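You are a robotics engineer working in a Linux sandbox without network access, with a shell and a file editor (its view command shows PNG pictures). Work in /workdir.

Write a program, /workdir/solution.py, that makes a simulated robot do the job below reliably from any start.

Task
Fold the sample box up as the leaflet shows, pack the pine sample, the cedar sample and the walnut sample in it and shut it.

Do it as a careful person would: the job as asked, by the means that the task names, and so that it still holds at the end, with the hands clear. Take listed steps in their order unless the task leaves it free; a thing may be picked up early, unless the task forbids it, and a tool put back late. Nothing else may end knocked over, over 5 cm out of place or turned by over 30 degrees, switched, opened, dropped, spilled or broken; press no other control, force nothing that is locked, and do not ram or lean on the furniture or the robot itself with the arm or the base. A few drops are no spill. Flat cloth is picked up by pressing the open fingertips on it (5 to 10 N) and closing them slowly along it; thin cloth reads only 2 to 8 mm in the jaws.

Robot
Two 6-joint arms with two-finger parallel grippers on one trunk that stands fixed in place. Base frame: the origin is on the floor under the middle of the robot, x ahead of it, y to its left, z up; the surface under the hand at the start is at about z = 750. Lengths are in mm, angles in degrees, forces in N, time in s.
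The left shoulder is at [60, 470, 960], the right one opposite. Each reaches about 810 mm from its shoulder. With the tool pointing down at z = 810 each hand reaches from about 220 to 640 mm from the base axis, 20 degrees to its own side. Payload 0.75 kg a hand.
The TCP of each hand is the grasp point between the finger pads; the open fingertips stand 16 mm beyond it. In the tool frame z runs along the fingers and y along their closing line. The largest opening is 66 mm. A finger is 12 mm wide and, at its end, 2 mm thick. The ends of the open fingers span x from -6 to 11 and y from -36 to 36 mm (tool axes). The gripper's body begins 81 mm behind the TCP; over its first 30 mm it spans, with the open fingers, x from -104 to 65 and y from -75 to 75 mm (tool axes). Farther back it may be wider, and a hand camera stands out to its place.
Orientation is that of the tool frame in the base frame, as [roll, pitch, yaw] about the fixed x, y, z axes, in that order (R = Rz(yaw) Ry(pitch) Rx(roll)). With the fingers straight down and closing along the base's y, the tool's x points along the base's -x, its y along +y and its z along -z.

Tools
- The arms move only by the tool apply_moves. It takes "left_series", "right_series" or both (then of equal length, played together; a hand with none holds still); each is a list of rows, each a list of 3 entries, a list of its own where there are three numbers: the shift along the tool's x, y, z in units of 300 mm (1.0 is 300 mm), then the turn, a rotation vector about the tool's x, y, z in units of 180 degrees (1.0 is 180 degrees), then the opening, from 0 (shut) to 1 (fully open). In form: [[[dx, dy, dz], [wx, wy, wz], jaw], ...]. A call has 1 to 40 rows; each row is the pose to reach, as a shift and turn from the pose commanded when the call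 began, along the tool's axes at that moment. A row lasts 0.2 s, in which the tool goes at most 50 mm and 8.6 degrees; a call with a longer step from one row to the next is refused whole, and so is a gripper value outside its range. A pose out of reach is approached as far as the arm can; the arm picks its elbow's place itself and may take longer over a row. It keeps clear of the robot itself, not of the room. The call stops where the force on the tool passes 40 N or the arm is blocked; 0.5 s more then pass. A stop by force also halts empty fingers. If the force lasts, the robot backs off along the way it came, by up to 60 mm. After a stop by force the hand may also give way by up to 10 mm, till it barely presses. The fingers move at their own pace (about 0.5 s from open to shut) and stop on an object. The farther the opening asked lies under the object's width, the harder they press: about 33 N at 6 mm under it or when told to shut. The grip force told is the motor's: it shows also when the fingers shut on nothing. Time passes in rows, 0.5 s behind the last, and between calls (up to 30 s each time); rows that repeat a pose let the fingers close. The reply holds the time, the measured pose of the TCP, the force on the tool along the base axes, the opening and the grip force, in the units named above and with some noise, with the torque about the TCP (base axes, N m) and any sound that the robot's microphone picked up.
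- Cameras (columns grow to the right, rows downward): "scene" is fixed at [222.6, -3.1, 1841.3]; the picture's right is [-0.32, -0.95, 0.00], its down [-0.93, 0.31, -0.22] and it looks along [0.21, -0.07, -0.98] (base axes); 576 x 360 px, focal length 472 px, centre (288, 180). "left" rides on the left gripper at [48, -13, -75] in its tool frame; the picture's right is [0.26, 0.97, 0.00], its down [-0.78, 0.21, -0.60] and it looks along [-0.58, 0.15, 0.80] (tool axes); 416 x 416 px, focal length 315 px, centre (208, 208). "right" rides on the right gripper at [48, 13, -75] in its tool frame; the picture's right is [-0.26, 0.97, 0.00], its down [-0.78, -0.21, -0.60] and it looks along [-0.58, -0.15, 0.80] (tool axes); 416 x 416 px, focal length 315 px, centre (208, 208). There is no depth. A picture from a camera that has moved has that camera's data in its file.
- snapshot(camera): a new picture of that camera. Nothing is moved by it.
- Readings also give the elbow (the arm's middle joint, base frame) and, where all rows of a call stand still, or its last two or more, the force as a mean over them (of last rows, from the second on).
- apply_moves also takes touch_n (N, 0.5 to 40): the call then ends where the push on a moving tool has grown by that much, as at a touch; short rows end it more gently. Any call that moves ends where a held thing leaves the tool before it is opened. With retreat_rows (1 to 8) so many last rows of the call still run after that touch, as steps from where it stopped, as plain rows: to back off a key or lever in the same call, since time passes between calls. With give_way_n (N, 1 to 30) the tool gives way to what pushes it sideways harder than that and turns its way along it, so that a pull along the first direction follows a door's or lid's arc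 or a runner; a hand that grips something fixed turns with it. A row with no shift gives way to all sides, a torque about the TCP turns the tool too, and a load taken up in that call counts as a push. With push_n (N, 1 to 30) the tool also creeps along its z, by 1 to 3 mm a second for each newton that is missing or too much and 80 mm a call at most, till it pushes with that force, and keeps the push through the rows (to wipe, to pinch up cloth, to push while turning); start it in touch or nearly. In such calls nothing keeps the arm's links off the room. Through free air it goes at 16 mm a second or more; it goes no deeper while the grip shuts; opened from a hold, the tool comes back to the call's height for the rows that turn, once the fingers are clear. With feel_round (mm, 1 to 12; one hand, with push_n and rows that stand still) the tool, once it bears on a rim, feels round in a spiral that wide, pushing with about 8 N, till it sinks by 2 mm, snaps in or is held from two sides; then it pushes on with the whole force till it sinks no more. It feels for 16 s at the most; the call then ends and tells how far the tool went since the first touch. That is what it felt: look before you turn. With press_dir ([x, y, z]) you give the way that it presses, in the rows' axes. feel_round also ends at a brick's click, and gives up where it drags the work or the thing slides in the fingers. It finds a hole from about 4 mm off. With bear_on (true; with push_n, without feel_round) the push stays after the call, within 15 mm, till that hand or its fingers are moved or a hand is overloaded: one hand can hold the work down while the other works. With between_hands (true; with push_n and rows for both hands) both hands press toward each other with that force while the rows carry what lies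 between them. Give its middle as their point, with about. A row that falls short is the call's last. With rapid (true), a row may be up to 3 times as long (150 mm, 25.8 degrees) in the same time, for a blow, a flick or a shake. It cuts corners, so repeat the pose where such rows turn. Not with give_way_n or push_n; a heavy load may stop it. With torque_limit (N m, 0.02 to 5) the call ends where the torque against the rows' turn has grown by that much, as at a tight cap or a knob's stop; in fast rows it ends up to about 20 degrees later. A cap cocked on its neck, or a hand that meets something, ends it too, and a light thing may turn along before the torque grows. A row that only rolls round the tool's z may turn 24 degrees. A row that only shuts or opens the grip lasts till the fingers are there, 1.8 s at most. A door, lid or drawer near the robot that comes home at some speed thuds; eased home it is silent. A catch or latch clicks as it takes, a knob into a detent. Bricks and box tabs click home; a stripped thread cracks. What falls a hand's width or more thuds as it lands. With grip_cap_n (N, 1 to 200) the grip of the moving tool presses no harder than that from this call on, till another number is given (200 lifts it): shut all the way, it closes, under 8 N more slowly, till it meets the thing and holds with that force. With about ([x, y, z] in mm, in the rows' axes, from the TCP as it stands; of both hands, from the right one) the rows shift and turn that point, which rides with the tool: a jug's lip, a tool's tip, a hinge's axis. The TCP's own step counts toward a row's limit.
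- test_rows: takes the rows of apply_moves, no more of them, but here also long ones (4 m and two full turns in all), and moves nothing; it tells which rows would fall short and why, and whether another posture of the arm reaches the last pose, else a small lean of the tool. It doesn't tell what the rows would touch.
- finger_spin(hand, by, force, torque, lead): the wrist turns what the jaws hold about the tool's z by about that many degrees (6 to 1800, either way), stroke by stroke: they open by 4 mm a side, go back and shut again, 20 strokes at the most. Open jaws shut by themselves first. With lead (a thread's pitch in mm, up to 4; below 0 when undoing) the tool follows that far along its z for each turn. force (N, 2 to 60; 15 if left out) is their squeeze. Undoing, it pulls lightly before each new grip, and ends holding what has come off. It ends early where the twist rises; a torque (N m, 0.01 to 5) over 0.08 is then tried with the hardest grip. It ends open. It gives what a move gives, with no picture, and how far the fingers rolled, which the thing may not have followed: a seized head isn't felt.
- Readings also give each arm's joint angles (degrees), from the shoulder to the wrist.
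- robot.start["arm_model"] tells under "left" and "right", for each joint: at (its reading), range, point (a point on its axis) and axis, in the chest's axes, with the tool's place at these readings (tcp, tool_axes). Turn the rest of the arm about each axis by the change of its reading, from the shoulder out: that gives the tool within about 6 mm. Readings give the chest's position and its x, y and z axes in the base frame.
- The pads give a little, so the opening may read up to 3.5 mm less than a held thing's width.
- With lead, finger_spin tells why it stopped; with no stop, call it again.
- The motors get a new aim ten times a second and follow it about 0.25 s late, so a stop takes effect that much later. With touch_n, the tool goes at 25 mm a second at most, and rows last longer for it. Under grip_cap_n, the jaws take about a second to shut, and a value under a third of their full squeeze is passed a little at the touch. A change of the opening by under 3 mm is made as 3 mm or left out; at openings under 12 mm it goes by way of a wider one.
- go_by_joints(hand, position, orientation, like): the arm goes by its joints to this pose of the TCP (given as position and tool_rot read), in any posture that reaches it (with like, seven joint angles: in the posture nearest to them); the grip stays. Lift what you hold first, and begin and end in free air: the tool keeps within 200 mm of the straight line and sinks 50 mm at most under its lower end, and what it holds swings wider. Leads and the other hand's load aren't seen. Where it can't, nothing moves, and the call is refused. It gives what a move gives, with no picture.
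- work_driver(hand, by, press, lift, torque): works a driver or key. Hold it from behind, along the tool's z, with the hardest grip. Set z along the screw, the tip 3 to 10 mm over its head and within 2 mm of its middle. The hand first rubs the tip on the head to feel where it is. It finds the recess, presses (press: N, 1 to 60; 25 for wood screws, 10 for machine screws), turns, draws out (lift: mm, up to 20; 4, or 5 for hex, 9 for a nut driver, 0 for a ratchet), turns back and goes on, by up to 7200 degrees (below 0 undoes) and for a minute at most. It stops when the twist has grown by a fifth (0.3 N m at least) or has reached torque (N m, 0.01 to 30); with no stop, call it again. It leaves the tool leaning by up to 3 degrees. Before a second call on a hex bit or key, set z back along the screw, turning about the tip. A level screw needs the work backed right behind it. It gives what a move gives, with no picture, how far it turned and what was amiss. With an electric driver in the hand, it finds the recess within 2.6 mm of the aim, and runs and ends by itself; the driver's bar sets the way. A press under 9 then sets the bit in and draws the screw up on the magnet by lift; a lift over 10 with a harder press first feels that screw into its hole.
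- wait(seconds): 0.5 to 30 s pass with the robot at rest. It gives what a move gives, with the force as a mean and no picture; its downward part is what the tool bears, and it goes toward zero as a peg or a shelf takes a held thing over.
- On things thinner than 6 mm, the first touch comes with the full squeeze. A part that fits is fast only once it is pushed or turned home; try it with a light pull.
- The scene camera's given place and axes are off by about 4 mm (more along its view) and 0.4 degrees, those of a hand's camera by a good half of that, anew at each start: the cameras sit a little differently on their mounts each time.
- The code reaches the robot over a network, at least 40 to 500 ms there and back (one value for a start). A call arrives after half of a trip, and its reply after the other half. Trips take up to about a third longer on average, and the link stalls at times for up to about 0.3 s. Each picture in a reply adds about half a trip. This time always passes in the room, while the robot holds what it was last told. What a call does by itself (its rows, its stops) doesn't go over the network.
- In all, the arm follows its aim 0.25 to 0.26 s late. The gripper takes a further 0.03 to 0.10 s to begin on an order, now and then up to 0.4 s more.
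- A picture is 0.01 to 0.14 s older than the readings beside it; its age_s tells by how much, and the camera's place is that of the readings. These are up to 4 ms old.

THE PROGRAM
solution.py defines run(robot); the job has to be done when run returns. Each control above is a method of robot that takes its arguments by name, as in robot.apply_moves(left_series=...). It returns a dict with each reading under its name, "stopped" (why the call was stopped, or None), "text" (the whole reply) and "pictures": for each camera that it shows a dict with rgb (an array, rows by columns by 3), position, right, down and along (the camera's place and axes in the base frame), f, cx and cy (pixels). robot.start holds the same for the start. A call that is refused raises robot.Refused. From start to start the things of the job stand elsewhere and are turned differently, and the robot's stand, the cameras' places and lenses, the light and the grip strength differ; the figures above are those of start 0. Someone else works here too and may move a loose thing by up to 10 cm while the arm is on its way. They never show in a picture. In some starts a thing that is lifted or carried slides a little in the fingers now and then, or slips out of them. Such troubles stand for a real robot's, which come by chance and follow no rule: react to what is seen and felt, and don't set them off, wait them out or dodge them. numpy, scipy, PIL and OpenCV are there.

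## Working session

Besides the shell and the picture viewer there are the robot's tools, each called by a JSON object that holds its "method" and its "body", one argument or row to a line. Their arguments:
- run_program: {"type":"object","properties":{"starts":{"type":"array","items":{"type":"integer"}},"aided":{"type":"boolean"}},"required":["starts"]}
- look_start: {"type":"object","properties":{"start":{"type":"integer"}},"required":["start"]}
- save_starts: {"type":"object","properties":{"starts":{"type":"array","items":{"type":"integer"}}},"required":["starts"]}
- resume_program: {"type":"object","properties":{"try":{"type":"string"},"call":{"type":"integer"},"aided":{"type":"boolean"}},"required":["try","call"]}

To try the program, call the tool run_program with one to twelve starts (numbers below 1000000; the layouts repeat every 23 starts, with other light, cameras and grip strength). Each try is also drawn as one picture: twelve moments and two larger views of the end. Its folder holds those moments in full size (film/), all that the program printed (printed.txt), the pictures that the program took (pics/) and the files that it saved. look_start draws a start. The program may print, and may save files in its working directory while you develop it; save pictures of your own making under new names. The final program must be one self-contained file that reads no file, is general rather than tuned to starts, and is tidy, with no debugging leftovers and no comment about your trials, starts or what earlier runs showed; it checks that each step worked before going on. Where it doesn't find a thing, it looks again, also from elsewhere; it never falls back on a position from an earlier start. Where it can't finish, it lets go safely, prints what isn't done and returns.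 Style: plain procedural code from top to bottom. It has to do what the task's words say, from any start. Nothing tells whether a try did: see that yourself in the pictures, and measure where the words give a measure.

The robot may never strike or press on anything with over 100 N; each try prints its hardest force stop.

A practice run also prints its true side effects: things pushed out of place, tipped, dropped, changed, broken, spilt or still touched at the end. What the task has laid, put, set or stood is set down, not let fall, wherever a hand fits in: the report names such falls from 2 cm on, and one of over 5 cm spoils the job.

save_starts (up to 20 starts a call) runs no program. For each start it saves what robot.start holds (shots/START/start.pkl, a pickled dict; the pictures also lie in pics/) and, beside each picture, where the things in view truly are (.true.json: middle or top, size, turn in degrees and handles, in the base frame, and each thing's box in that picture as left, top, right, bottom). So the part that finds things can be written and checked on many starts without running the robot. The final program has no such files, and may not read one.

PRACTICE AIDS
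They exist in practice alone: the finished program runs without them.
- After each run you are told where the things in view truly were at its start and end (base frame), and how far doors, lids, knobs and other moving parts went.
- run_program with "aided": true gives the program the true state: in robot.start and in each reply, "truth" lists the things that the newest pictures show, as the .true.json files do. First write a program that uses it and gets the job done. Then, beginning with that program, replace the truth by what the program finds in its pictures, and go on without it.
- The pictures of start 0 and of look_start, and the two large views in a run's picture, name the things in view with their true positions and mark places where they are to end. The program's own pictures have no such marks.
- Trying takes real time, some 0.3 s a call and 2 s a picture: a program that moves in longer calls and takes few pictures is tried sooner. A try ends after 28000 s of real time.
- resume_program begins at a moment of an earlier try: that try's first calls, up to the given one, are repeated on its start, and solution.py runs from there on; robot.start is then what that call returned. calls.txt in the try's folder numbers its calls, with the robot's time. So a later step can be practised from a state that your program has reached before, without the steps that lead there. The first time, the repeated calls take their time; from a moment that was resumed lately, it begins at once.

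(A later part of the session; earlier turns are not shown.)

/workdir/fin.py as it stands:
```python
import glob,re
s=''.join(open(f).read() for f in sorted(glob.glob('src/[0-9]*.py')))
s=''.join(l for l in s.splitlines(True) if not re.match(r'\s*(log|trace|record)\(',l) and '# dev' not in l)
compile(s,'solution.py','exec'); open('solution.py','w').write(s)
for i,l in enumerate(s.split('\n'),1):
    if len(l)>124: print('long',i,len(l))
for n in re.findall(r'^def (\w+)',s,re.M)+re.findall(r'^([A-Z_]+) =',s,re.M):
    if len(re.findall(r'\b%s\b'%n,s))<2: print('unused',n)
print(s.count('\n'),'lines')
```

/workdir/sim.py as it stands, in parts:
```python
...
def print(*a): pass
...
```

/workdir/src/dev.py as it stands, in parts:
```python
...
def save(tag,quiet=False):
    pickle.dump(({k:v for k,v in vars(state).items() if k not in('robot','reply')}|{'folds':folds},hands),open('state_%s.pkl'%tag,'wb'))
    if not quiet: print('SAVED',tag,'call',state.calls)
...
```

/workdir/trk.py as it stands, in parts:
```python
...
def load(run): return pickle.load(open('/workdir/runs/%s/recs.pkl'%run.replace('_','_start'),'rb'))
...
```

{"method": "resume_program", "body": {
  "try": "092_start513",
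  "call": 202,
  "aided": true
}}

```text
start 513: the program ran to its end; ended at 509 s after 31 calls; force stops 0; side effects: none; picture: runs/106_start513/film.png
truly, at the start (base frame, mm): sample box middle [474.0, 46.0, 751.0], turned 8.0 degrees; pine sample middle [334.0, -297.0, 763.0], turned -104.0 degrees; sample box inside top [474.0, 48.0, 753.0], turned 8.0 degrees; cedar sample middle [439.0, -285.0, 763.0], turned -111.0 degrees; walnut sample middle [590.0, -323.0, 763.0], turned -52.0 degrees; sample box left side middle [363.0, 30.0, 751.0], turned to 0.0 degrees (shut 90.0, open 0.0); sample box left back ear middle [346.0, 145.0, 751.0], turned to 0.0 degrees (shut 90.0, open 0.0); sample box inner wall middle [500.0, -126.0, 751.0], turned to 0.0 degrees (shut 90.0, open 0.0); sample box left front ear middle [381.0, -86.0, 751.0], turned to -0.0 degrees (shut 90.0, open 0.0); sample box wall top middle [496.0, -98.0, 751.0], turned to -0.0 degrees (shut 90.0, open 0.0); sample box front wall middle [491.0, -70.0, 751.0], turned to -0.0 degrees (shut 90.0, open 0.0); sample box back wall middle [457.0, 162.0, 751.0], turned to -0.0 degrees (shut 90.0, open 0.0); sample box left lid wing middle [339.0, 261.0, 751.0], turned to 0.0 degrees (shut 90.0, open 0.0); sample box right front ear middle [602.0, -54.0, 751.0], turned to -0.0 degrees (shut 90.0, open 0.0); sample box lid middle [440.0, 273.0, 751.0], turned to 0.0 degrees (shut 90.0, open 0.0); sample box right side middle [585.0, 63.0, 751.0], turned to 0.0 degrees (shut 90.0, open 0.0)
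truly, at the end (base frame, mm): sample box middle [427.0, 90.0, 752.0], turned 4.0 degrees; sample box inside top [427.0, 92.0, 753.0], turned 4.0 degrees; walnut sample middle [590.0, -323.0, 763.0], turned -52.0 degrees; sample box wall top middle [433.0, 2.0, 803.0], turned to 86.6 degrees (shut 90.0, open 0.0); sample box inner wall middle [433.0, 5.0, 778.0], turned to 92.6 degrees (shut 90.0, open 0.0); sample box front wall middle [433.0, -2.0, 777.0], turned to 89.5 degrees (shut 90.0, open 0.0); sample box left back ear middle [364.0, 172.0, 777.0], turned to 93.8 degrees (shut 90.0, open 0.0); sample box right back ear middle [479.0, 181.0, 777.0], turned to 92.2 degrees (shut 90.0, open 0.0); sample box back wall middle [419.0, 207.0, 752.0], turned to -0.2 degrees (shut 90.0, open 0.0); sample box left side middle [341.0, 84.0, 777.0], turned to 90.9 degrees (shut 90.0, open 0.0); sample box right side middle [513.0, 96.0, 777.0], turned to 90.9 degrees (shut 90.0, open 0.0); sample box lid middle [412.0, 319.0, 751.0], turned to 0.1 degrees (shut 90.0, open 0.0); sample box left lid wing middle [310.0, 315.0, 752.0], turned to 0.2 degrees (shut 90.0, open 0.0); sample box right lid wing middle [513.0, 329.0, 752.0], turned to 0.2 degrees (shut 90.0, open 0.0); sample box lid flap middle [405.0, 426.0, 752.0], turned to 0.2 degrees (shut 90.0, open 0.0); leaflet middle [736.0, 59.0, 883.0], turned -88.0 degrees
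truly, parts that move: sample box left side turns from 90 (shut) to 0 (open) degrees: 0 at the start, 0 to 90.9 on the way, 90.9 at the end; sample box left back ear turns from 90 (shut) to 0 (open) degrees: 0 at the start, 0 to 93.9 on the way, 93.8 at the end; sample box inner wall turns from 90 (shut) to 0 (open) degrees: 0 at the start, 0 to 115.7 on the way, 92.6 at the end; sample box left front ear turns from 90 (shut) to 0 (open) degrees: -0 at the start, -0 to 89.8 on the way, 89.6 at the end; sample box wall top turns from 90 (shut) to 0 (open) degrees: -0 at the start, -0 to 86.6 on the way, 86.6 at the end; sample box front wall turns from 90 (shut) to 0 (open) degrees: -0 at the start, -0 to 90.5 on the way, 89.5 at the end; sample box back wall turns from 90 (shut) to 0 (open) degrees: -0 at the start, -1.2 to 1 on the way, -0.2 at the end; sample box left lid wing turns from 90 (shut) to 0 (open) degrees: 0 at the start, 0 to 0.2 on the way, 0.2 at the end
    222 89.6 80.2 100.2 ears 89.6 89.6 sides 90.9 90.9 tab [-85.1   2.3] moved [1. 0. 1.]
   end 233 89.5 86.6 92.6 ears None None sides 90.9 90.9 tab [-83.9   1.6] moved [1. 0. 1.]
clicks 2
```

```bash
cd /workdir && d=$(ls -d runs/1*_start513 | tail -1); grep -E "roll_front|lock_front|settle|clicks" $d/log.txt | cut -d'|' -f1,3 | cut -c1-150 | tail -32
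```

```text
#209 463s roll_front | r [-1 -112 95] e[-1.4 -0. -0.1] F[-8 -5 3] 10 w65.7/0
#210 467s roll_front | r [1 -58 43] e[0.9 -1.1 0.7] F[-9 -9 5] 14 w44.5/0
#211 470s roll_front | r [-3 -65 18] e[-2.6 -1.6 8.6] F[-4 -4 0] 6 w32.2/0 stopped in row 7 (right hand): the held thing left the tool; the commanded 
#212 471s roll_front | r [-3 -60 7] e[-2.8 2.7 -1.6] F[-11 -15 2] 19 w36.5/0
#213 474s roll_front | r [-3 -80 5] e[-3. 0.5 -5.9] F[9 14 -7] 18 w15.2/2
#214 475s lock_front | r [-5 -78 15] e[-5.1 2.2 -6.2] F[12 19 -6] 23 w15.1/1
#215 476s settle | r [-5 -78 20] e[-4.8 2.2 -1.5] F[-3 -1 -6] 6 w15.2/2
#216 477s settle | r [-3 -77 23] e[-3. 2.5 2.2] F[-7 -7 -1] 10 w15.3/3
#217 479s lock_front | r [0 -87 24] e[0.1 1.3 2.6] F[10 16 -2] 19 w8.1/33
#218 481s lock_front | r [0 -87 24] e[-0. 1.1 2.5] F[-11 -10 1] 14 w8.5/14
#219 484s lock_front | r [0 -87 14] e[0.2 1.1 3.1] F[-4 -4 21] 22 w9.0/12 heard: click, click
clicks 2
#224 489s lock_front 
#225 491s lock_front 
```

```bash
cd /workdir && cat src/30_cal.py; python3 - <<'E'
import pickle,numpy as np
np.set_printoptions(suppress=True,precision=1)
import glob
for f in sorted(glob.glob('runs/092_start513/state_*.pkl'),key=lambda f:int(f.split('_')[-1][:-4])):
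    s,h=pickle.load(open(f,'rb')); print(f[-7:-4],s['box'],{k:round(float(v)) for k,v in s['folds'].items() if 'side' in k or 'wall' in k})
E
```

```text
# ---------------------------------------------------------------- finding and placing the blank

def aside(name):
    sign = hands[name].sign
    return room_aim([330, 400 * sign, 960], lean(0, 0, -20 * sign), 1.0)


def place_from(view, camera):
    """Sets the box's place so that the view, which was matched from the given camera pose, agrees with the arm."""
    seen = camera_of(view)
    yaw = np.degrees(rotvec(seen[1] @ camera[1].T)[2])
    shift = box_frame()[1] @ (seen[0] - turn('z', yaw) @ camera[0])
    start = state.box + [shift[0], shift[1], yaw]
    state.box = least_squares(lambda box: line_misses(view, camera_of(view, box), view.lines), start,
                              loss='cauchy', f_scale=2).x


def find_blank():
    """Finds the flat blank anywhere before the robot, from another viewpoint if need be."""
    for name, target, heading in (('left', (440, 60), -80), ('left', (440, 140), -10), ('right', (440, -20), 10),
                                  ('right', (440, 40), 80)):
        move(**{name: view_aim(name, target, 420, lean(heading, 0, heading))}, step=40, swing=8)
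        view = take_view(name)
        camera = lock_on_blank(view, 170, range(-60, 61, 3))
        log('blank', view.tries, state.box)
        if camera:
            place_from(view, camera)
            return
        move(**{name: aside(name)}, step=40, swing=8)
    raise Trouble('the flat box was not found')


def calibrate():
    """Looks at the flat blank with each hand from several postures, and so learns the arms' errors.

    Tells whether the pictures agree with one another; the last one shows that the blank has stayed in its place.
    """
    postures = (330, -50, 5, -90), (280, 20, 35, -140), (280, 130, 12, -50), (300, -50, 5, 0), (280, -110, 35, 40)
    views = []
    for name, spot, count in (('left', 140, 5), ('right', -60, 5), ('left', 140, 1)):
        sign = hands[name].sign
        origin, axes = box_frame()
        target = np.clip((origin + axes[:, 1] * spot)[:2], [390, -200], [460, 200])
        for distance, toward, tilt, heading in postures[:count]:
            rot = lean(toward * sign, tilt, heading * sign)
            move(**{name: view_aim(name, target, distance, rot)}, step=40, swing=8)
            view = take_view(name)
            if lock_on_blank(view, 60, range(-12, 13, 2)):
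                views.append(view)
            log('lock', view.tries, len(views))
        move(**{name: aside(name)}, step=40, swing=8)
    if len(views) < 9:
        return False
    solve_arms(views)
    for view in views:
        view.lines = find_lines(view, camera_of(view), 2.5)
    solve_arms(views)
    log('calibration', [round(share_matched(view, camera_of(view), view.lines), 2) for view in views])
    log([(np.degrees(h.offset), h.mount[:3], np.degrees(h.mount[3:])) for h in hands.values()], state.box)
    return all(share_matched(view, camera_of(view), view.lines) > 0.52 for view in views)


def slide_box(new):
    """Presses on the lid and the floor with both hands and draws the box toward a new place."""
    floor = -60 if folds['far side'] < 20 else -30

    def spots(left, right, force=0, box=None):
        return dict(left=aim((0, 200, left), lean(-70, 0, -70), 1, push=(0, 0, -force), box=box),
                    right=aim((0, floor, right), lean(70, 25, 70), 1, push=(0, 0, -force), box=box))

    beyond = state.box + (new - state.box) / 0.8
    move(**spots(100, 100))
    move(**spots(40, 40))
    move(**spots(-2, 0, 3), step=10)
    left, right = [tip_now(hand)[2] for hand in hands.values()]
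    move(**spots(left, right, 5, beyond), step=6, swing=2)
    move(**spots(100, 100, 0, beyond), step=15)
    state.box = np.array(new, float)


def place_box(place):
    """Brings the box to a place where both hands reach the parts that are folded next."""
    for slack in [(10, 12, 4)] + [(6, 6, 2.5)] * 4 + [(10, 12, 4)] * 4:
        miss = place - state.box
        if np.all(np.abs(miss) < slack):
            return
        if state.fixed:
            shift_box(place)
        else:
            slide_box(state.box + miss * min(1, 60 / np.linalg.norm(miss * [1, 1, 3])))
        look()
    raise Trouble('the box could not be slid into place')


TRAY_PLACE = np.array([416.0, 86, 0])
WING_PLACES = {1: np.array([407.0, 60, 10]), -1: np.array([410.0, 35, -14])}
PACK_PLACE = np.array([396.0, 40, 0])
SLOTS = {'pine': 38, 'cedar': -38, 'walnut': 0}
_32 [468.8  42.6   7.8] {'far side': 0, 'near side': 0, 'front wall': 0, 'inner wall': 0, 'back wall': 0}
_40 [430.4  78.4   3.6] {'far side': 0, 'near side': 0, 'front wall': 0, 'inner wall': 0, 'back wall': 0}
_48 [420.6  83.3   1.6] {'far side': 0, 'near side': 0, 'front wall': 0, 'inner wall': 0, 'back wall': 0}
_68 [418.5  86.3   3. ] {'far side': 96, 'near side': 0, 'front wall': 0, 'inner wall': 0, 'back wall': 0}
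_87 [417.8  83.5   3.2] {'far side': 96, 'near side': 96, 'front wall': 0, 'inner wall': 0, 'back wall': 0}
104 [415.6  82.2   3.6] {'far side': 96, 'near side': 86, 'front wall': 0, 'inner wall': 0, 'back wall': 0}
119 [418.   81.9   3.2] {'far side': 92, 'near side': 85, 'front wall': 0, 'inner wall': 0, 'back wall': 0}
139 [418.7  83.    3. ] {'far side': 92, 'near side': 85, 'front wall': 0, 'inner wall': 0, 'back wall': 0}
157 [418.5  84.5   2.3] {'far side': 90, 'near side': 85, 'front wall': 0, 'inner wall': 0, 'back wall': 0}
178 [419.5  83.6   2.4] {'far side': 90, 'near side': 85, 'front wall': 44, 'inner wall': 19, 'back wall': 0}
202 [420.8  86.5   2.8] {'far side': 91, 'near side': 91, 'front wall': 48, 'inner wall': 58, 'back wall': 0}
230 [422.5  87.9   2.6] {'far side': 92, 'near side': 91, 'front wall': 44, 'inner wall': 54, 'back wall': 0}
252 [426.8  91.5   2.8] {'far side': 92, 'near side': 92, 'front wall': 47, 'inner wall': 55, 'back wall': 0}
260 [413.4  74.9  -1.8] {'far side': 92, 'near side': 92, 'front wall': 41, 'inner wall': 54, 'back wall': 0}
268 [413.5  74.   -1.9] {'far side': 92, 'near side': 92, 'front wall': 40, 'inner wall': 55, 'back wall': 0}
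276 [413.   72.5  -1.6] {'far side': 92, 'near side': 92, 'front wall': 39, 'inner wall': 55, 'back wall': 0}
284 [413.4  74.5  -1.3] {'far side': 93, 'near side': 92, 'front wall': 38, 'inner wall': 55, 'back wall': 0}
292 [413.   76.   -1.3] {'far side': 92, 'near side': 92, 'front wall': 37, 'inner wall': 54, 'back wall': 0}
316 [415.7  79.   -1.1] {'far side': 93, 'near side': 92, 'front wall': 46, 'inner wall': 55, 'back wall': 0}
343 [415.9  85.2  -1.3] {'far side': 92, 'near side': 92, 'front wall': 45, 'inner wall': 53, 'back wall': 0}
```

```bash
cd /workdir && sed -i '/^        front()  # dev$/d' src/40_fold.py && sed -n '/^def lock_front/,/^def press_home/p' src/40_fold.py && python3 fin.py && rm -rf bak/src107 && cp -r src bak/src107 && cp solution.py bak/solution107.py; awk 'length>120' solution.py
```

```text
def lock_front():
    """Rolls the front wall over, draws the tabs into their slots with a light pinch, and presses them home."""
    def pinch(z, force=0):
        return aim((0, -88, z), lean(0, 13, 0), 0.14, 0, (0, 0, -force), True)

    hold_down('left', (0, 74), 20)
    roll_front()
    for grip in (12, 15, 18):
        move(right=astride((-80, 21), (-95, 22)), step=5, grip_cap_n=200)
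        settle('right', within=3, tries=2)
        move(right=pinch(21), rest=2)
        move(right=pinch(21), rest=5, grip_cap_n=grip)
        move(right=[pinch(19, grip), pinch(11, grip * 1.3)], step=1.5, rest=4)
        log('clicks', state.clicks)
        if state.clicks > 1:
            break
        move(right=astride((-80, 11), (-95, 12)), rest=2)
    let_off('left', 75)
    move(right=astride((-74, 14), (-102, 14)), rest=2, grip_cap_n=200)
    move(right=[astride((-60, 40), (-112, 34)), astride((-60, 100), (-120, 80))], step=15)
    press_home(-84, 21)


def press_home(y, force):
unused run
1692 lines
```

{"method": "run_program", "body": {
  "starts": [520,521,522,523,524,525]
}}

```text
start 520: the program ran to its end; ended at 1069 s after 521 calls; force stops 3, the hardest at 48 N; side effects: none; picture: runs/107_start520/film.png
truly, at the start (base frame, mm): sample box middle [453.0, 42.0, 751.0], turned 19.0 degrees; pine sample middle [371.0, -297.0, 763.0], turned -70.0 degrees; sample box inside top [452.0, 44.0, 753.0], turned 19.0 degrees; cedar sample middle [467.0, -294.0, 763.0], turned -62.0 degrees; walnut sample middle [588.0, -279.0, 763.0], turned -114.0 degrees; sample box left side middle [346.0, 6.0, 751.0], turned to 0.0 degrees (shut 90.0, open 0.0); sample box left back ear middle [309.0, 117.0, 751.0], turned to 0.0 degrees (shut 90.0, open 0.0); sample box left front ear middle [384.0, -105.0, 751.0], turned to -0.0 degrees (shut 90.0, open 0.0); sample box back wall middle [415.0, 153.0, 751.0], turned to -0.0 degrees (shut 90.0, open 0.0); sample box left lid wing middle [281.0, 230.0, 751.0], turned to 0.0 degrees (shut 90.0, open 0.0); sample box front wall middle [490.0, -69.0, 751.0], turned to -0.0 degrees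 (shut 90.0, open 0.0); sample box wall top middle [499.0, -96.0, 751.0], turned to -0.0 degrees (shut 90.0, open 0.0); sample box inner wall middle [509.0, -123.0, 751.0], turned to 0.0 degrees (shut 90.0, open 0.0); sample box lid middle [379.0, 259.0, 751.0], turned to 0.0 degrees (shut 90.0, open 0.0); sample box right side middle [559.0, 78.0, 751.0], turned to 0.0 degrees (shut 90.0, open 0.0); sample box right back ear middle [521.0, 189.0, 751.0], turned to 0.0 degrees (shut 90.0, open 0.0)
truly, at the end (base frame, mm): sample box middle [397.0, 40.0, 751.0], turned 0.0 degrees; pine sample middle [444.0, 40.0, 766.0], turned -87.0 degrees; sample box inside top [397.0, 42.0, 753.0], turned 0.0 degrees; cedar sample middle [344.0, 43.0, 766.0], turned -92.0 degrees; walnut sample middle [395.0, 43.0, 766.0], turned -90.0 degrees; sample box wall top middle [397.0, -48.0, 803.0], turned to 84.2 degrees (shut 90.0, open 0.0); sample box lid flap middle [397.0, 103.0, 976.0], turned to -2.5 degrees (shut 90.0, open 0.0); sample box front wall middle [397.0, -52.0, 777.0], turned to 89.5 degrees (shut 90.0, open 0.0); sample box inner wall middle [397.0, -44.0, 778.0], turned to 94.9 degrees (shut 90.0, open 0.0); sample box lid middle [397.0, 136.0, 873.0], turned to 57.3 degrees (shut 90.0, open 0.0); sample box right lid wing middle [481.0, 117.0, 870.0], turned to 84.6 degrees (shut 90.0, open 0.0); sample box left lid wing middle [313.0, 116.0, 870.0], turned to 84.6 degrees (shut 90.0, open 0.0); sample box right side middle [484.0, 41.0, 777.0], turned to 89.0 degrees (shut 90.0, open 0.0); sample box left side middle [310.0, 40.0, 777.0], turned to 89.0 degrees (shut 90.0, open 0.0); sample box right back ear middle [456.0, 125.0, 777.0], turned to 96.4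 degrees (shut 90.0, open 0.0); sample box left back ear middle [339.0, 127.0, 777.0], turned to 93.3 degrees (shut 90.0, open 0.0)
truly, parts that move: sample box left side turns from 90 (shut) to 0 (open) degrees: 0 at the start, 0 to 161.1 on the way, 89 at the end; sample box left back ear turns from 90 (shut) to 0 (open) degrees: 0 at the start, -78.9 to 157.8 on the way, 93.3 at the end; sample box left front ear turns from 90 (shut) to 0 (open) degrees: -0 at the start, -78.9 to 154.8 on the way, 89.6 at the end; sample box back wall turns from 90 (shut) to 0 (open) degrees: -0 at the start, -0.5 to 90.6 on the way, 51.2 at the end; sample box left lid wing turns from 90 (shut) to 0 (open) degrees: 0 at the start, 0 to 150.1 on the way, 84.6 at the end; sample box front wall turns from 90 (shut) to 0 (open) degrees: -0 at the start, -0.1 to 90.8 on the way, 89.5 at the end; sample box wall top turns from 90 (shut) to 0 (open) degrees: -0 at the start, -0 to 97 on the way, 84.2 at the end; sample box inner wall turns from 90 (shut) to 0 (open) degrees: 0 at the start, 0 to 111.6 on the way, 94.9 at the end
shutting the lid: a move was stopped: stopped in row 11 (left hand): the force on the tool passed its limit at 40 N (the readings are from after the stop); the commanded pose is now the measured one
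shutting the lid: a move was stopped: stopped in row 9 (left hand): the force on the tool passed its limit at 46 N (the readings are from after the stop); the commanded pose is now the measured one
shutting the lid: a move was stopped: stopped in row 9 (left hand): the force on the tool passed its limit at 48 N (the readings are from after the stop); the commanded pose is now the measured one
shutting the lid: the box was not found
Stopped, as shutting the lid did not work. Not done: shutting the box.

start 521: the program ran to its end; ended at 851 s after 426 calls; force stops 0; side effects: none; picture: runs/107_start521/film.png
truly, at the start (base frame, mm): sample box middle [405.0, 35.0, 751.0], turned 2.0 degrees; pine sample middle [362.0, -259.0, 763.0], turned -61.0 degrees; sample box inside top [405.0, 37.0, 753.0], turned 2.0 degrees; cedar sample middle [508.0, -316.0, 763.0], turned -121.0 degrees; walnut sample middle [589.0, -198.0, 763.0], turned -86.0 degrees; sample box inner wall middle [409.0, -140.0, 751.0], turned to 0.0 degrees (shut 90.0, open 0.0); sample box wall top middle [409.0, -111.0, 751.0], turned to -0.0 degrees (shut 90.0, open 0.0); sample box left side middle [293.0, 32.0, 751.0], turned to 0.0 degrees (shut 90.0, open 0.0); sample box front wall middle [408.0, -82.0, 751.0], turned to -0.0 degrees (shut 90.0, open 0.0); sample box left back ear middle [290.0, 149.0, 751.0], turned to 0.0 degrees (shut 90.0, open 0.0); sample box right front ear middle [520.0, -80.0, 751.0], turned to -0.0 degrees (shut 90.0, open 0.0); sample box left front ear middle [296.0, -86.0, 751.0], turned to -0.0 degrees (shut 90.0, open 0.0); sample box back wall middle [402.0, 152.0, 751.0], turned to -0.0 degrees (shut 90.0, open 0.0);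 sample box left lid wing middle [297.0, 265.0, 751.0], turned to 0.0 degrees (shut 90.0, open 0.0); sample box right side middle [517.0, 38.0, 751.0], turned to 0.0 degrees (shut 90.0, open 0.0); sample box lid middle [399.0, 264.0, 751.0], turned to 0.0 degrees (shut 90.0, open 0.0)
truly, at the end (base frame, mm): sample box wall top middle [394.0, -51.0, 803.0], turned to 89.2 degrees (shut 90.0, open 0.0); sample box front wall middle [394.0, -54.0, 777.0], turned to 89.5 degrees (shut 90.0, open 0.0); sample box inner wall middle [394.0, -47.0, 777.0], turned to 91.3 degrees (shut 90.0, open 0.0); sample box lid flap middle [394.0, -43.0, 776.0], turned to 84.1 degrees (shut 90.0, open 0.0); sample box lid middle [395.0, 45.0, 800.0], turned to 94.2 degrees (shut 90.0, open 0.0); sample box right side middle [482.0, 36.0, 777.0], turned to 89.9 degrees (shut 90.0, open 0.0); sample box left lid wing middle [313.0, 44.0, 780.0], turned to 88.0 degrees (shut 90.0, open 0.0); sample box left side middle [309.0, 39.0, 777.0], turned to 89.9 degrees (shut 90.0, open 0.0); sample box back wall middle [397.0, 131.0, 777.0], turned to 87.6 degrees (shut 90.0, open 0.0); leaflet middle [754.0, -60.0, 883.0], turned -88.0 degrees
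truly, parts that move: sample box inner wall turns from 90 (shut) to 0 (open) degrees: 0 at the start, 0 to 113.4 on the way, 91.3 at the end; sample box wall top turns from 90 (shut) to 0 (open) degrees: -0 at the start, -0 to 96.8 on the way, 89.2 at the end; sample box left side turns from 90 (shut) to 0 (open) degrees: 0 at the start, 0 to 160.8 on the way, 89.9 at the end; sample box front wall turns from 90 (shut) to 0 (open) degrees: -0 at the start, -0.1 to 90.8 on the way, 89.5 at the end; sample box left back ear turns from 90 (shut) to 0 (open) degrees: 0 at the start, -78.1 to 160.8 on the way, 89.5 at the end; sample box right front ear turns from 90 (shut) to 0 (open) degrees: -0 at the start, -78.1 to 157.9 on the way, 89.6 at the end; sample box left front ear turns from 90 (shut) to 0 (open) degrees: -0 at the start, -78.2 to 152.6 on the way, 89.6 at the end; sample box back wall turns from 90 (shut) to 0 (open) degrees: -0 at the start, -0.7 to 90.6 on the way, 87.6 at the end
The box is folded, packed and shut.

start 522: the program ran to its end; ended at 880 s after 457 calls; force stops 0; side effects: none; picture: runs/107_start522/film.png
truly, at the start (base frame, mm): sample box middle [441.0, 10.0, 751.0], turned -11.0 degrees; sample box inside top [442.0, 11.0, 753.0], turned -11.0 degrees; cedar sample middle [418.0, -266.0, 763.0], turned -74.0 degrees; walnut sample middle [557.0, -262.0, 763.0], turned -75.0 degrees; sample box left side middle [331.0, 31.0, 751.0], turned to 0.0 degrees (shut 90.0, open 0.0); sample box left front ear middle [309.0, -84.0, 751.0], turned to 0.0 degrees (shut 90.0, open 0.0); sample box left back ear middle [354.0, 146.0, 752.0], turned to 0.0 degrees (shut 90.0, open 0.0); sample box front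 wall middle [419.0, -105.0, 751.0], turned to 0.0 degrees (shut 90.0, open 0.0); sample box back wall middle [464.0, 125.0, 751.0], turned to -0.0 degrees (shut 90.0, open 0.0); sample box wall top middle [413.0, -134.0, 752.0], turned to 0.0 degrees (shut 90.0, open 0.0); sample box inner wall middle [408.0, -162.0, 752.0], turned to 0.0 degrees (shut 90.0, open 0.0); sample box right side middle [552.0, -12.0, 751.0], turned to 0.0 degrees (shut 90.0, open 0.0); sample box right front ear middle [529.0, -127.0, 751.0], turned to 0.0 degrees (shut 90.0, open 0.0); sample box right back ear middle [574.0, 103.0, 752.0], turned to 0.0 degrees (shut 90.0, open 0.0); sample box left lid wing middle [386.0, 258.0, 751.0], turned to 0.0 degrees (shut 90.0, open 0.0); sample box lid middle [486.0, 235.0, 751.0], turned to 0.0 degrees (shut 90.0, open 0.0)
truly, at the end (base frame, mm): sample box wall top middle [407.0, -49.0, 803.0], turned to 89.5 degrees (shut 90.0, open 0.0); sample box lid flap middle [407.0, -41.0, 782.0], turned to 86.1 degrees (shut 90.0, open 0.0); sample box front wall middle [407.0, -52.0, 777.0], turned to 89.5 degrees (shut 90.0, open 0.0); sample box inner wall middle [407.0, -45.0, 777.0], turned to 91.0 degrees (shut 90.0, open 0.0); sample box lid middle [408.0, 47.0, 803.0], turned to 92.2 degrees (shut 90.0, open 0.0); sample box right lid wing middle [491.0, 43.0, 783.0], turned to 88.0 degrees (shut 90.0, open 0.0); sample box left lid wing middle [325.0, 44.0, 783.0], turned to 88.0 degrees (shut 90.0, open 0.0); sample box right side middle [495.0, 39.0, 777.0], turned to 90.1 degrees (shut 90.0, open 0.0); sample box left side middle [322.0, 41.0, 777.0], turned to 90.1 degrees (shut 90.0, open 0.0); sample box back wall middle [409.0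, 133.0, 777.0], turned to 87.5 degrees (shut 90.0, open 0.0)
truly, parts that move: sample box left side turns from 90 (shut) to 0 (open) degrees: 0 at the start, 0 to 161 on the way, 90.1 at the end; sample box left front ear turns from 90 (shut) to 0 (open) degrees: 0 at the start, -78.9 to 152.5 on the way, 89.6 at the end; sample box left back ear turns from 90 (shut) to 0 (open) degrees: 0 at the start, -78.8 to 156.4 on the way, 89.5 at the end; sample box front wall turns from 90 (shut) to 0 (open) degrees: 0 at the start, -0.1 to 91 on the way, 89.5 at the end; sample box back wall turns from 90 (shut) to 0 (open) degrees: -0 at the start, -0.2 to 90.5 on the way, 87.5 at the end; sample box wall top turns from 90 (shut) to 0 (open) degrees: 0 at the start, 0 to 97.3 on the way, 89.5 at the end; sample box inner wall turns from 90 (shut) to 0 (open) degrees: 0 at the start, 0 to 110.3 on the way, 91 at the end; sample box right side turns from 90 (shut) to 0 (open) degrees: 0 at the start, 0 to 161.2 on the way, 90.1 at the end
packing the walnut sample: the walnut sample was missed
The box is folded, packed and shut.

start 523: the program ran to its end; ended at 946 s after 423 calls; force stops 0; side effects: none; picture: runs/107_start523/film.png
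truly, at the start (base frame, mm): sample box middle [470.0, 45.0, 751.0], turned -9.0 degrees; pine sample middle [400.0, -302.0, 763.0], turned -76.0 degrees; sample box inside top [470.0, 47.0, 753.0], turned -9.0 degrees; cedar sample middle [474.0, -278.0, 763.0], turned -87.0 degrees; walnut sample middle [539.0, -311.0, 763.0], turned -81.0 degrees; sample box left side middle [359.0, 63.0, 751.0], turned to 0.0 degrees (shut 90.0, open 0.0); sample box left back ear middle [378.0, 178.0, 751.0], turned to 0.0 degrees (shut 90.0, open 0.0); sample box left front ear middle [341.0, -53.0, 751.0], turned to -0.0 degrees (shut 90.0, open 0.0); sample box back wall middle [489.0, 161.0, 751.0], turned to -0.0 degrees (shut 90.0, open 0.0); sample box front wall middle [451.0, -71.0, 751.0], turned to -0.0 degrees (shut 90.0, open 0.0); sample box wall top middle [447.0, -99.0, 751.0], turned to -0.0 degrees (shut 90.0, open 0.0); sample box inner wall middle [442.0, -127.0, 751.0], turned to 0.0 degrees (shut 90.0, open 0.0); sample box left lid wing middle [407.0, 291.0, 751.0], turned to 0.0 degrees (shut 90.0, open 0.0); sample box right side middle [581.0, 27.0, 751.0], turned to 0.0 degrees (shut 90.0, open 0.0); sample box lid middle [507.0, 271.0, 751.0], turned to 0.0 degrees (shut 90.0, open 0.0); sample box right back ear middle [599.0, 142.0, 751.0], turned to 0.0 degrees (shut 90.0, open 0.0)
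truly, at the end (base frame, mm): sample box wall top middle [395.0, -45.0, 803.0], turned to 89.3 degrees (shut 90.0, open 0.0); sample box front wall middle [395.0, -48.0, 777.0], turned to 89.5 degrees (shut 90.0, open 0.0); sample box inner wall middle [395.0, -42.0, 777.0], turned to 91.2 degrees (shut 90.0, open 0.0); sample box lid flap middle [395.0, -37.0, 779.0], turned to 85.0 degrees (shut 90.0, open 0.0); sample box lid middle [395.0, 50.0, 801.0], turned to 93.4 degrees (shut 90.0, open 0.0); sample box right side middle [482.0, 44.0, 777.0], turned to 89.9 degrees (shut 90.0, open 0.0); sample box left lid wing middle [313.0, 47.0, 781.0], turned to 88.0 degrees (shut 90.0, open 0.0); sample box left side middle [309.0, 43.0, 777.0], turned to 89.9 degrees (shut 90.0, open 0.0); sample box back wall middle [395.0, 136.0, 777.0], turned to 87.6 degrees (shut 90.0, open 0.0); leaflet middle [760.0, 6.0, 883.0], turned -85.0 degrees
truly, parts that move: sample box left side turns from 90 (shut) to 0 (open) degrees: 0 at the start, 0 to 160.7 on the way, 89.9 at the end; sample box left back ear turns from 90 (shut) to 0 (open) degrees: 0 at the start, -77.9 to 156.2 on the way, 89.5 at the end; sample box left front ear turns from 90 (shut) to 0 (open) degrees: -0 at the start, -78 to 151.3 on the way, 89.6 at the end; sample box back wall turns from 90 (shut) to 0 (open) degrees: -0 at the start, -0.6 to 90.6 on the way, 87.6 at the end; sample box front wall turns from 90 (shut) to 0 (open) degrees: -0 at the start, -0.1 to 90.8 on the way, 89.5 at the end; sample box wall top turns from 90 (shut) to 0 (open) degrees: -0 at the start, -0 to 96.8 on the way, 89.3 at the end; sample box inner wall turns from 90 (shut) to 0 (open) degrees: 0 at the start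, 0 to 112.7 on the way, 91.2 at the end; sample box left lid wing turns from 90 (shut) to 0 (open) degrees: 0 at the start, -0.2 to 150.3 on the way, 88 at the end
The box is folded, packed and shut.

start 524: the program ran to its end; ended at 877 s after 445 calls; force stops 0; side effects: none; picture: runs/107_start524/film.png
truly, at the start (base frame, mm): sample box middle [420.0, 11.0, 751.0], turned -22.0 degrees; pine sample middle [316.0, -256.0, 763.0], turned -90.0 degrees; sample box inside top [420.0, 13.0, 753.0], turned -22.0 degrees; cedar sample middle [536.0, -317.0, 763.0], turned -87.0 degrees; walnut sample middle [613.0, -306.0, 763.0], turned -107.0 degrees; sample box left side middle [315.0, 53.0, 751.0], turned to 0.0 degrees (shut 90.0, open 0.0); sample box left front ear middle [272.0, -56.0, 751.0], turned to -0.0 degrees (shut 90.0, open 0.0); sample box left back ear middle [359.0, 161.0, 751.0], turned to 0.0 degrees (shut 90.0, open 0.0); sample box inner wall middle [354.0, -151.0, 751.0], turned to 0.0 degrees (shut 90.0, open 0.0); sample box wall top middle [365.0, -124.0, 751.0], turned to -0.0 degrees (shut 90.0, open 0.0); sample box right front ear middle [480.0, -140.0, 751.0], turned to -0.0 degrees (shut 90.0, open 0.0); sample box front wall middle [376.0, -98.0, 751.0], turned to -0.0 degrees (shut 90.0, open 0.0); sample box back wall middle [463.0, 120.0, 751.0], turned to -0.0 degrees (shut 90.0, open 0.0); sample box left lid wing middle [412.0, 265.0, 751.0], turned to 0.0 degrees (shut 90.0, open 0.0); sample box right side middle [524.0, -31.0, 751.0], turned to 0.0 degrees (shut 90.0, open 0.0); sample box lid middle [505.0, 224.0, 751.0], turned to 0.0 degrees (shut 90.0, open 0.0)
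truly, at the end (base frame, mm): sample box wall top middle [398.0, -45.0, 803.0], turned to 90.2 degrees (shut 90.0, open 0.0); sample box front wall middle [398.0, -49.0, 777.0], turned to 89.5 degrees (shut 90.0, open 0.0); sample box lid flap middle [398.0, -37.0, 779.0], turned to 85.2 degrees (shut 90.0, open 0.0); sample box inner wall middle [398.0, -42.0, 777.0], turned to 90.3 degrees (shut 90.0, open 0.0); sample box lid middle [398.0, 50.0, 801.0], turned to 93.1 degrees (shut 90.0, open 0.0); sample box right lid wing middle [480.0, 48.0, 781.0], turned to 88.0 degrees (shut 90.0, open 0.0); sample box right side middle [484.0, 44.0, 777.0], turned to 90.2 degrees (shut 90.0, open 0.0); sample box left lid wing middle [315.0, 47.0, 781.0], turned to 88.0 degrees (shut 90.0, open 0.0); sample box left side middle [311.0, 43.0, 777.0], turned to 90.0 degrees (shut 90.0, open 0.0); sample box back wall middle [397.0, 136.0, 777.0], turned to 87.5 degrees (shut 90.0, open 0.0); leaflet middle [745.0, -16.0, 883.0], turned -83.0 degrees
truly, parts that move: sample box left side turns from 90 (shut) to 0 (open) degrees: 0 at the start, 0 to 161.3 on the way, 90 at the end; sample box left front ear turns from 90 (shut) to 0 (open) degrees: -0 at the start, -78.9 to 149 on the way, 89.6 at the end; sample box left back ear turns from 90 (shut) to 0 (open) degrees: 0 at the start, -78.8 to 157.3 on the way, 89.5 at the end; sample box inner wall turns from 90 (shut) to 0 (open) degrees: 0 at the start, 0 to 115 on the way, 90.3 at the end; sample box wall top turns from 90 (shut) to 0 (open) degrees: -0 at the start, -0 to 97.2 on the way, 90.2 at the end; sample box right front ear turns from 90 (shut) to 0 (open) degrees: -0 at the start, -78.7 to 160.5 on the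 way, 89.6 at the end; sample box front wall turns from 90 (shut) to 0 (open) degrees: -0 at the start, -0.1 to 90.7 on the way, 89.5 at the end; sample box back wall turns from 90 (shut) to 0 (open) degrees: -0 at the start, -0.1 to 90.6 on the way, 87.5 at the end
The box is folded, packed and shut.

start 525: the program ran to its end; ended at 867 s after 432 calls; force stops 0; side effects: none; picture: runs/107_start525/film.png
truly, at the start (base frame, mm): sample box middle [396.0, 12.0, 751.0], turned 15.0 degrees; pine sample middle [372.0, -276.0, 763.0], turned -93.0 degrees; sample box inside top [395.0, 14.0, 753.0], turned 15.0 degrees; cedar sample middle [440.0, -309.0, 763.0], turned -89.0 degrees; walnut sample middle [577.0, -272.0, 763.0], turned -76.0 degrees; sample box left side middle [287.0, -17.0, 751.0], turned to 0.0 degrees (shut 90.0, open 0.0); sample box back wall middle [366.0, 125.0, 751.0], turned to -0.0 degrees (shut 90.0, open 0.0); sample box front wall middle [426.0, -101.0, 751.0], turned to -0.0 degrees (shut 90.0, open 0.0); sample box left back ear middle [258.0, 96.0, 751.0], turned to 0.0 degrees (shut 90.0, open 0.0); sample box left front ear middle [317.0, -130.0, 751.0], turned to -0.0 degrees (shut 90.0, open 0.0); sample box wall top middle [433.0, -129.0, 751.0], turned to -0.0 degrees (shut 90.0, open 0.0); sample box right side middle [504.0, 41.0, 751.0], turned to 0.0 degrees (shut 90.0, open 0.0); sample box inner wall middle [440.0, -157.0, 751.0], turned to -0.0 degrees (shut 90.0, open 0.0); sample box right back ear middle [474.0, 154.0, 751.0], turned to 0.0 degrees (shut 90.0, open 0.0); sample box right front ear middle [534.0, -73.0, 751.0], turned to -0.0 degrees (shut 90.0, open 0.0); sample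 box lid middle [337.0, 234.0, 751.0], turned to -0.0 degrees (shut 90.0, open 0.0)
truly, at the end (base frame, mm): sample box wall top middle [399.0, -42.0, 803.0], turned to 88.6 degrees (shut 90.0, open 0.0); sample box front wall middle [399.0, -45.0, 777.0], turned to 89.5 degrees (shut 90.0, open 0.0); sample box lid flap middle [399.0, -34.0, 781.0], turned to 85.6 degrees (shut 90.0, open 0.0); sample box inner wall middle [399.0, -38.0, 778.0], turned to 91.9 degrees (shut 90.0, open 0.0); sample box lid middle [397.0, 54.0, 802.0], turned to 92.7 degrees (shut 90.0, open 0.0); sample box left lid wing middle [314.0, 49.0, 782.0], turned to 88.2 degrees (shut 90.0, open 0.0); sample box right lid wing middle [480.0, 52.0, 782.0], turned to 88.0 degrees (shut 90.0, open 0.0); sample box right side middle [484.0, 48.0, 777.0], turned to 90.0 degrees (shut 90.0, open 0.0); sample box left side middle [311.0, 45.0, 777.0], turned to 90.0 degrees (shut 90.0, open 0.0); sample box back wall middle [395.0, 140.0, 777.0], turned to 87.5 degrees (shut 90.0, open 0.0)
truly, parts that move: sample box left side turns from 90 (shut) to 0 (open) degrees: 0 at the start, 0 to 160.6 on the way, 90 at the end; sample box back wall turns from 90 (shut) to 0 (open) degrees: -0 at the start, -0.8 to 90.5 on the way, 87.5 at the end; sample box front wall turns from 90 (shut) to 0 (open) degrees: -0 at the start, -0.1 to 90.7 on the way, 89.5 at the end; sample box left back ear turns from 90 (shut) to 0 (open) degrees: 0 at the start, -77.6 to 153.1 on the way, 89.5 at the end; sample box left front ear turns from 90 (shut) to 0 (open) degrees: -0 at the start, -77.6 to 151.3 on the way, 89.6 at the end; sample box wall top turns from 90 (shut) to 0 (open) degrees: -0 at the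 start, -0 to 95.6 on the way, 88.6 at the end; sample box right side turns from 90 (shut) to 0 (open) degrees: 0 at the start, 0 to 160.8 on the way, 90 at the end; sample box inner wall turns from 90 (shut) to 0 (open) degrees: -0 at the start, -0 to 113.2 on the way, 91.9 at the end
The box is folded, packed and shut.
```

{"method": "save_starts", "body": {
  "starts": [520]
}}

```text
shots/520: start.pkl, pics/000_scene.true.json, pics/000_right.true.json, pics/000_left.true.json
```

```bash
cd /workdir; grep -n snapshot runs/107_start520/calls.txt | awk '{print $1}' | cut -d: -f2 | tr '\n' ' '; echo; sed -n 400,521p runs/107_start520/calls.txt | awk '{printf "%s %s %s; ", $1,$2,substr($4,1,4)}'; ls runs/107_start520/film
```

```text
4 6 8 10 12 14 17 19 21 23 25 28 31 32 39 40 47 48 55 56 76 77 95 96 114 115 129 130 150 151 165 166 186 187 214 215 232 233 245 246 266 267 277 278 299 300 311 312 334 335 340 347 356 357 360 367 378 379 384 391 402 403 422 423 425 426 439 440 442 443 457 458 460 461 472 473 475 476 490 491 493 494 505 506 508 509 511 512 514 515 517 518 520 521 
400 803.4 appl; 401 805.5 appl; 402 805.7 snap; 403 806.0 snap; 404 811.4 appl; 405 816.1 appl; 406 820.8 appl; 407 823.3 appl; 408 825.8 appl; 409 828.1 appl; 410 830.6 appl; 411 831.6 appl; 412 832.5 appl; 413 834.4 appl; 414 836.1 appl; 415 838.2 appl; 416 840.9 appl; 417 849.6 wait; 418 850.6 appl; 419 852.3 appl; 420 854.2 appl; 421 857.1 appl; 422 857.3 snap; 423 857.5 snap; 424 864.7 appl; 425 864.8 snap; 426 865.1 snap; 427 871.6 appl; 428 876.3 appl; 429 879.2 appl; 430 882.4 appl; 431 883.7 appl; 432 886.5 appl; 433 887.8 appl; 434 890.5 appl; 435 893.7 appl; 436 897.2 appl; 437 898.2 go_b; 438 899.1 go_b; 439 899.3 snap; 440 899.6 snap; 441 906.3 appl; 442 906.5 snap; 443 906.8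 snap; 444 913.2 appl; 445 918.0 appl; 446 921.0 appl; 447 923.9 appl; 448 926.7 appl; 449 928.0 appl; 450 930.7 appl; 451 932.0 appl; 452 934.8 appl; 453 938.0 appl; 454 941.8 appl; 455 942.7 go_b; 456 943.6 go_b; 457 943.7 snap; 458 944.0 snap; 459 950.6 appl; 460 950.8 snap; 461 951.1 snap; 462 957.8 appl; 463 959.1 appl; 464 960.0 appl; 465 961.5 appl; 466 963.2 appl; 467 964.3 appl; 468 965.4 appl; 469 966.7 appl; 470 967.8 appl; 471 970.9 appl; 472 971.1 snap; 473 971.4 snap; 474 975.3 appl; 475 975.6 snap; 476 975.8 snap; 477 980.4 appl; 478 985.2 appl; 479 988.1 appl; 480 991.0 appl; 481 993.5 appl; 482 994.9 appl; 483 997.5 appl; 484 998.9 appl; 485 1001.6 appl; 486 1004.7 appl; 487 1007.8 appl; 488 1008.7 go_b; 489 1009.6 go_b; 490 1009.8 snap; 491 1010.1 snap; 492 1018.1 appl; 493 1018.2 snap; 494 1018.5 snap; 495 1025.7 appl; 496 1027.0 appl; 497 1027.9 appl; 498 1029.4 appl; 499 1031.2 appl; 500 1032.3 appl; 501 1033.4 appl; 502 1034.7 appl; 503 1035.8 appl; 504 1038.9 appl; 505 1039.1 snap; 506 1039.3 snap; 507 1043.8 appl; 508 1044.0 snap; 509 1044.3 snap; 510 1048.8 appl; 511 1049.1 snap; 512 1049.4 snap; 513 1054.3 appl; 514 1054.5 snap; 515 1054.7 snap; 516 1059.8 appl; 517 1060.1 snap; 518 1060.3 snap; 519 1068.1 appl; 520 1068.4 snap; 521 1068.7 snap; 00_0s.png
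01_34s.png
02_74s.png
03_109s.png
04_166s.png
05_239s.png
06_372s.png
07_522s.png
08_680s.png
09_794s.png
10_931s.png
11_1069s.png
```

View /workdir/runs/107_start520/film.png

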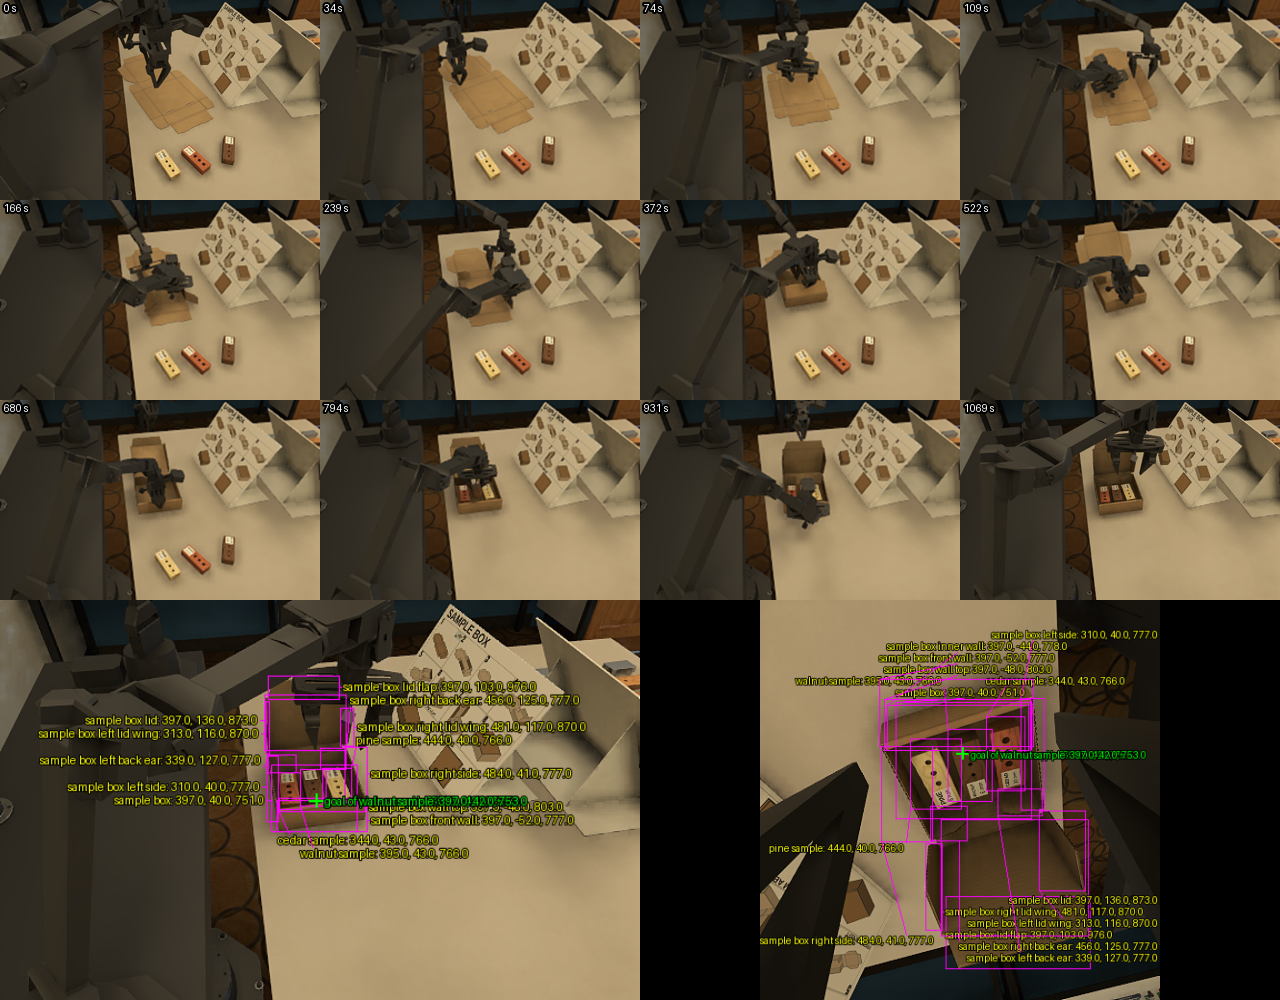

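```bash
cd /workdir && (time python3 replay.py 107_start520 214 > tmp/rep.txt 2>&1); tail -22 tmp/rep.txt; ls runs/107_start520/pics | grep png | tail -28 | tr '\n' ' '
```

```text
379 ptcs 0.92 [395.4  43.4  -0.1] 
403 ptws 0.91 [395.9  43.3  -0.1] f=54
423 stl 0.77 [389.7  49.1  -3.4] bw=86 l=1 f=60
426 stl 0.78 [391.3  54.5  -3.2] l=-3
   slide [  4.7 -14.5   3.2]
440 stl 0.66 [401.9  36.8  -3.4] bw=89
443 stl 0.67 [401.6  35.8  -3.7] bw=87
458 stl 0.70 [424.5  10.4  -7. ] 
461 stl 0.65 [425.5  21.9  -6.6] 
shutting the lid: the box was not found
473 stl 0.61 [416.5  64.    0.4] l=6
476 stl 0.78 [398.3  30.4  -0.9] bw=75 l=18
491 stl 0.64 [424.5  23.1  -0.7] bw=71 l=25
494 stl 0.79 [425.3  36.2  -4.5] bw=67 l=41
   slide [-29.3   3.8   4.5]
506 stl 0.75 [397.   44.9   0.4] bw=65 l=44
509 stl 0.80 [398.4  44.6   0.9] bw=68 l=38
512 stl 0.78 [397.3  38.    1.7] bw=90 l=0
515 stl 0.78 [398.3  38.1   0.6] bw=84 l=7
518 stl 0.77 [395.   49.4  -0.2] bw=91 l=-1
521 stl 0.75 [393.8  50.6  -0.5] bw=84 l=14 f=86
END Trouble('shutting the lid did not work')
493_left.png 494_right.png 496_left.png 497_right.png 512_left.png 513_right.png 515_left.png 516_right.png 527_left.png 528_right.png 530_left.png 531_right.png 546_left.png 547_right.png 549_left.png 550_right.png 562_left.png 563_right.png 565_left.png 566_right.png 568_left.png 569_right.png 571_left.png 572_right.png 574_left.png 575_right.png 577_left.png 578_right.png 
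real	1m55.161s
user	2m3.406s
sys	0m3.546s
```

```bash
cd /workdir && head -22 tmp/rep.txt; cat > tmp/pv.py <<'E'
import sys,glob
from PIL import Image
run=sys.argv[1]; D='/workdir/runs/%s/'%run
F=[f for f in sorted(glob.glob(D+'pics/*.png')) if '/000_' not in f]
C=[int(l.split()[0]) for l in open(D+'calls.txt') if 'snapshot' in l]
cs=[int(c) for c in sys.argv[2:]]; n=min(4,len(cs))
im=Image.new('RGB',(416*n,416*((len(cs)+n-1)//n)))
for i,c in enumerate(cs): im.paste(Image.open(F[C.index(c)]).convert('RGB'),(416*(i%n),416*(i//n)))
im.save('/workdir/tmp/a.png')
E
python3 tmp/pv.py 107_start520 402 403 422 423
```

```text
32  0.93 [452.8  39.8  19. ] 
   slide [-26.9  33.8 -13.9]
40 rtfs 0.94 [431.7  73.5   7.5] 
   slide [-15.7  12.5  -7.5]
48 rtfs 0.94 [421.4  83.6   2.7] 
   slide [-5.4  2.4 -2.7]
56 rtfs 0.93 [420.8  83.7   1.4] 
77 rtfs 0.93 [419.5  85.5   2.1] fs=96 ffe=-45 fbe=-44
96 rtns 0.94 [420.1  83.2   2.3] ns=96 nfe=-45 nbe=-43
115 ftnbe 0.92 [420.5  81.    2.6] ns=86 nfe=-23 nbe=92
130 ftfbe 0.91 [420.5  78.7   3. ] fs=91 ffe=-23 fbe=95
151 ftnfe 0.92 [422.   80.6   3.2] nfe=93
166 ftffe 0.92 [423.   80.2   3. ] ffe=95
187 rtfw 0.90 [422.6  81.    3.2] fw=43 iw=16
215 ltfw 0.90 [422.8  82.4   3. ] ns=90 ffe=85 nfe=96 fw=89 iw=95
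233 rtl 0.93 [422.7  81.9   3.3] ffe=90 nfe=90 iw=90 bw=40 l=18
   slide [-15.7 -21.9   6.7]
246 ftfw 0.91 [407.4  60.6  10. ] bw=38
267 ftfw 0.91 [406.2  62.5  10.4] f=-22 fw=89
   slide [  3.8 -27.5 -24.4]
278 ftnw 0.93 [409.   36.3 -13.9] 
300 ftnw 0.92 [409.   36.9 -14.5] bw=33 f=0 nw=88
```

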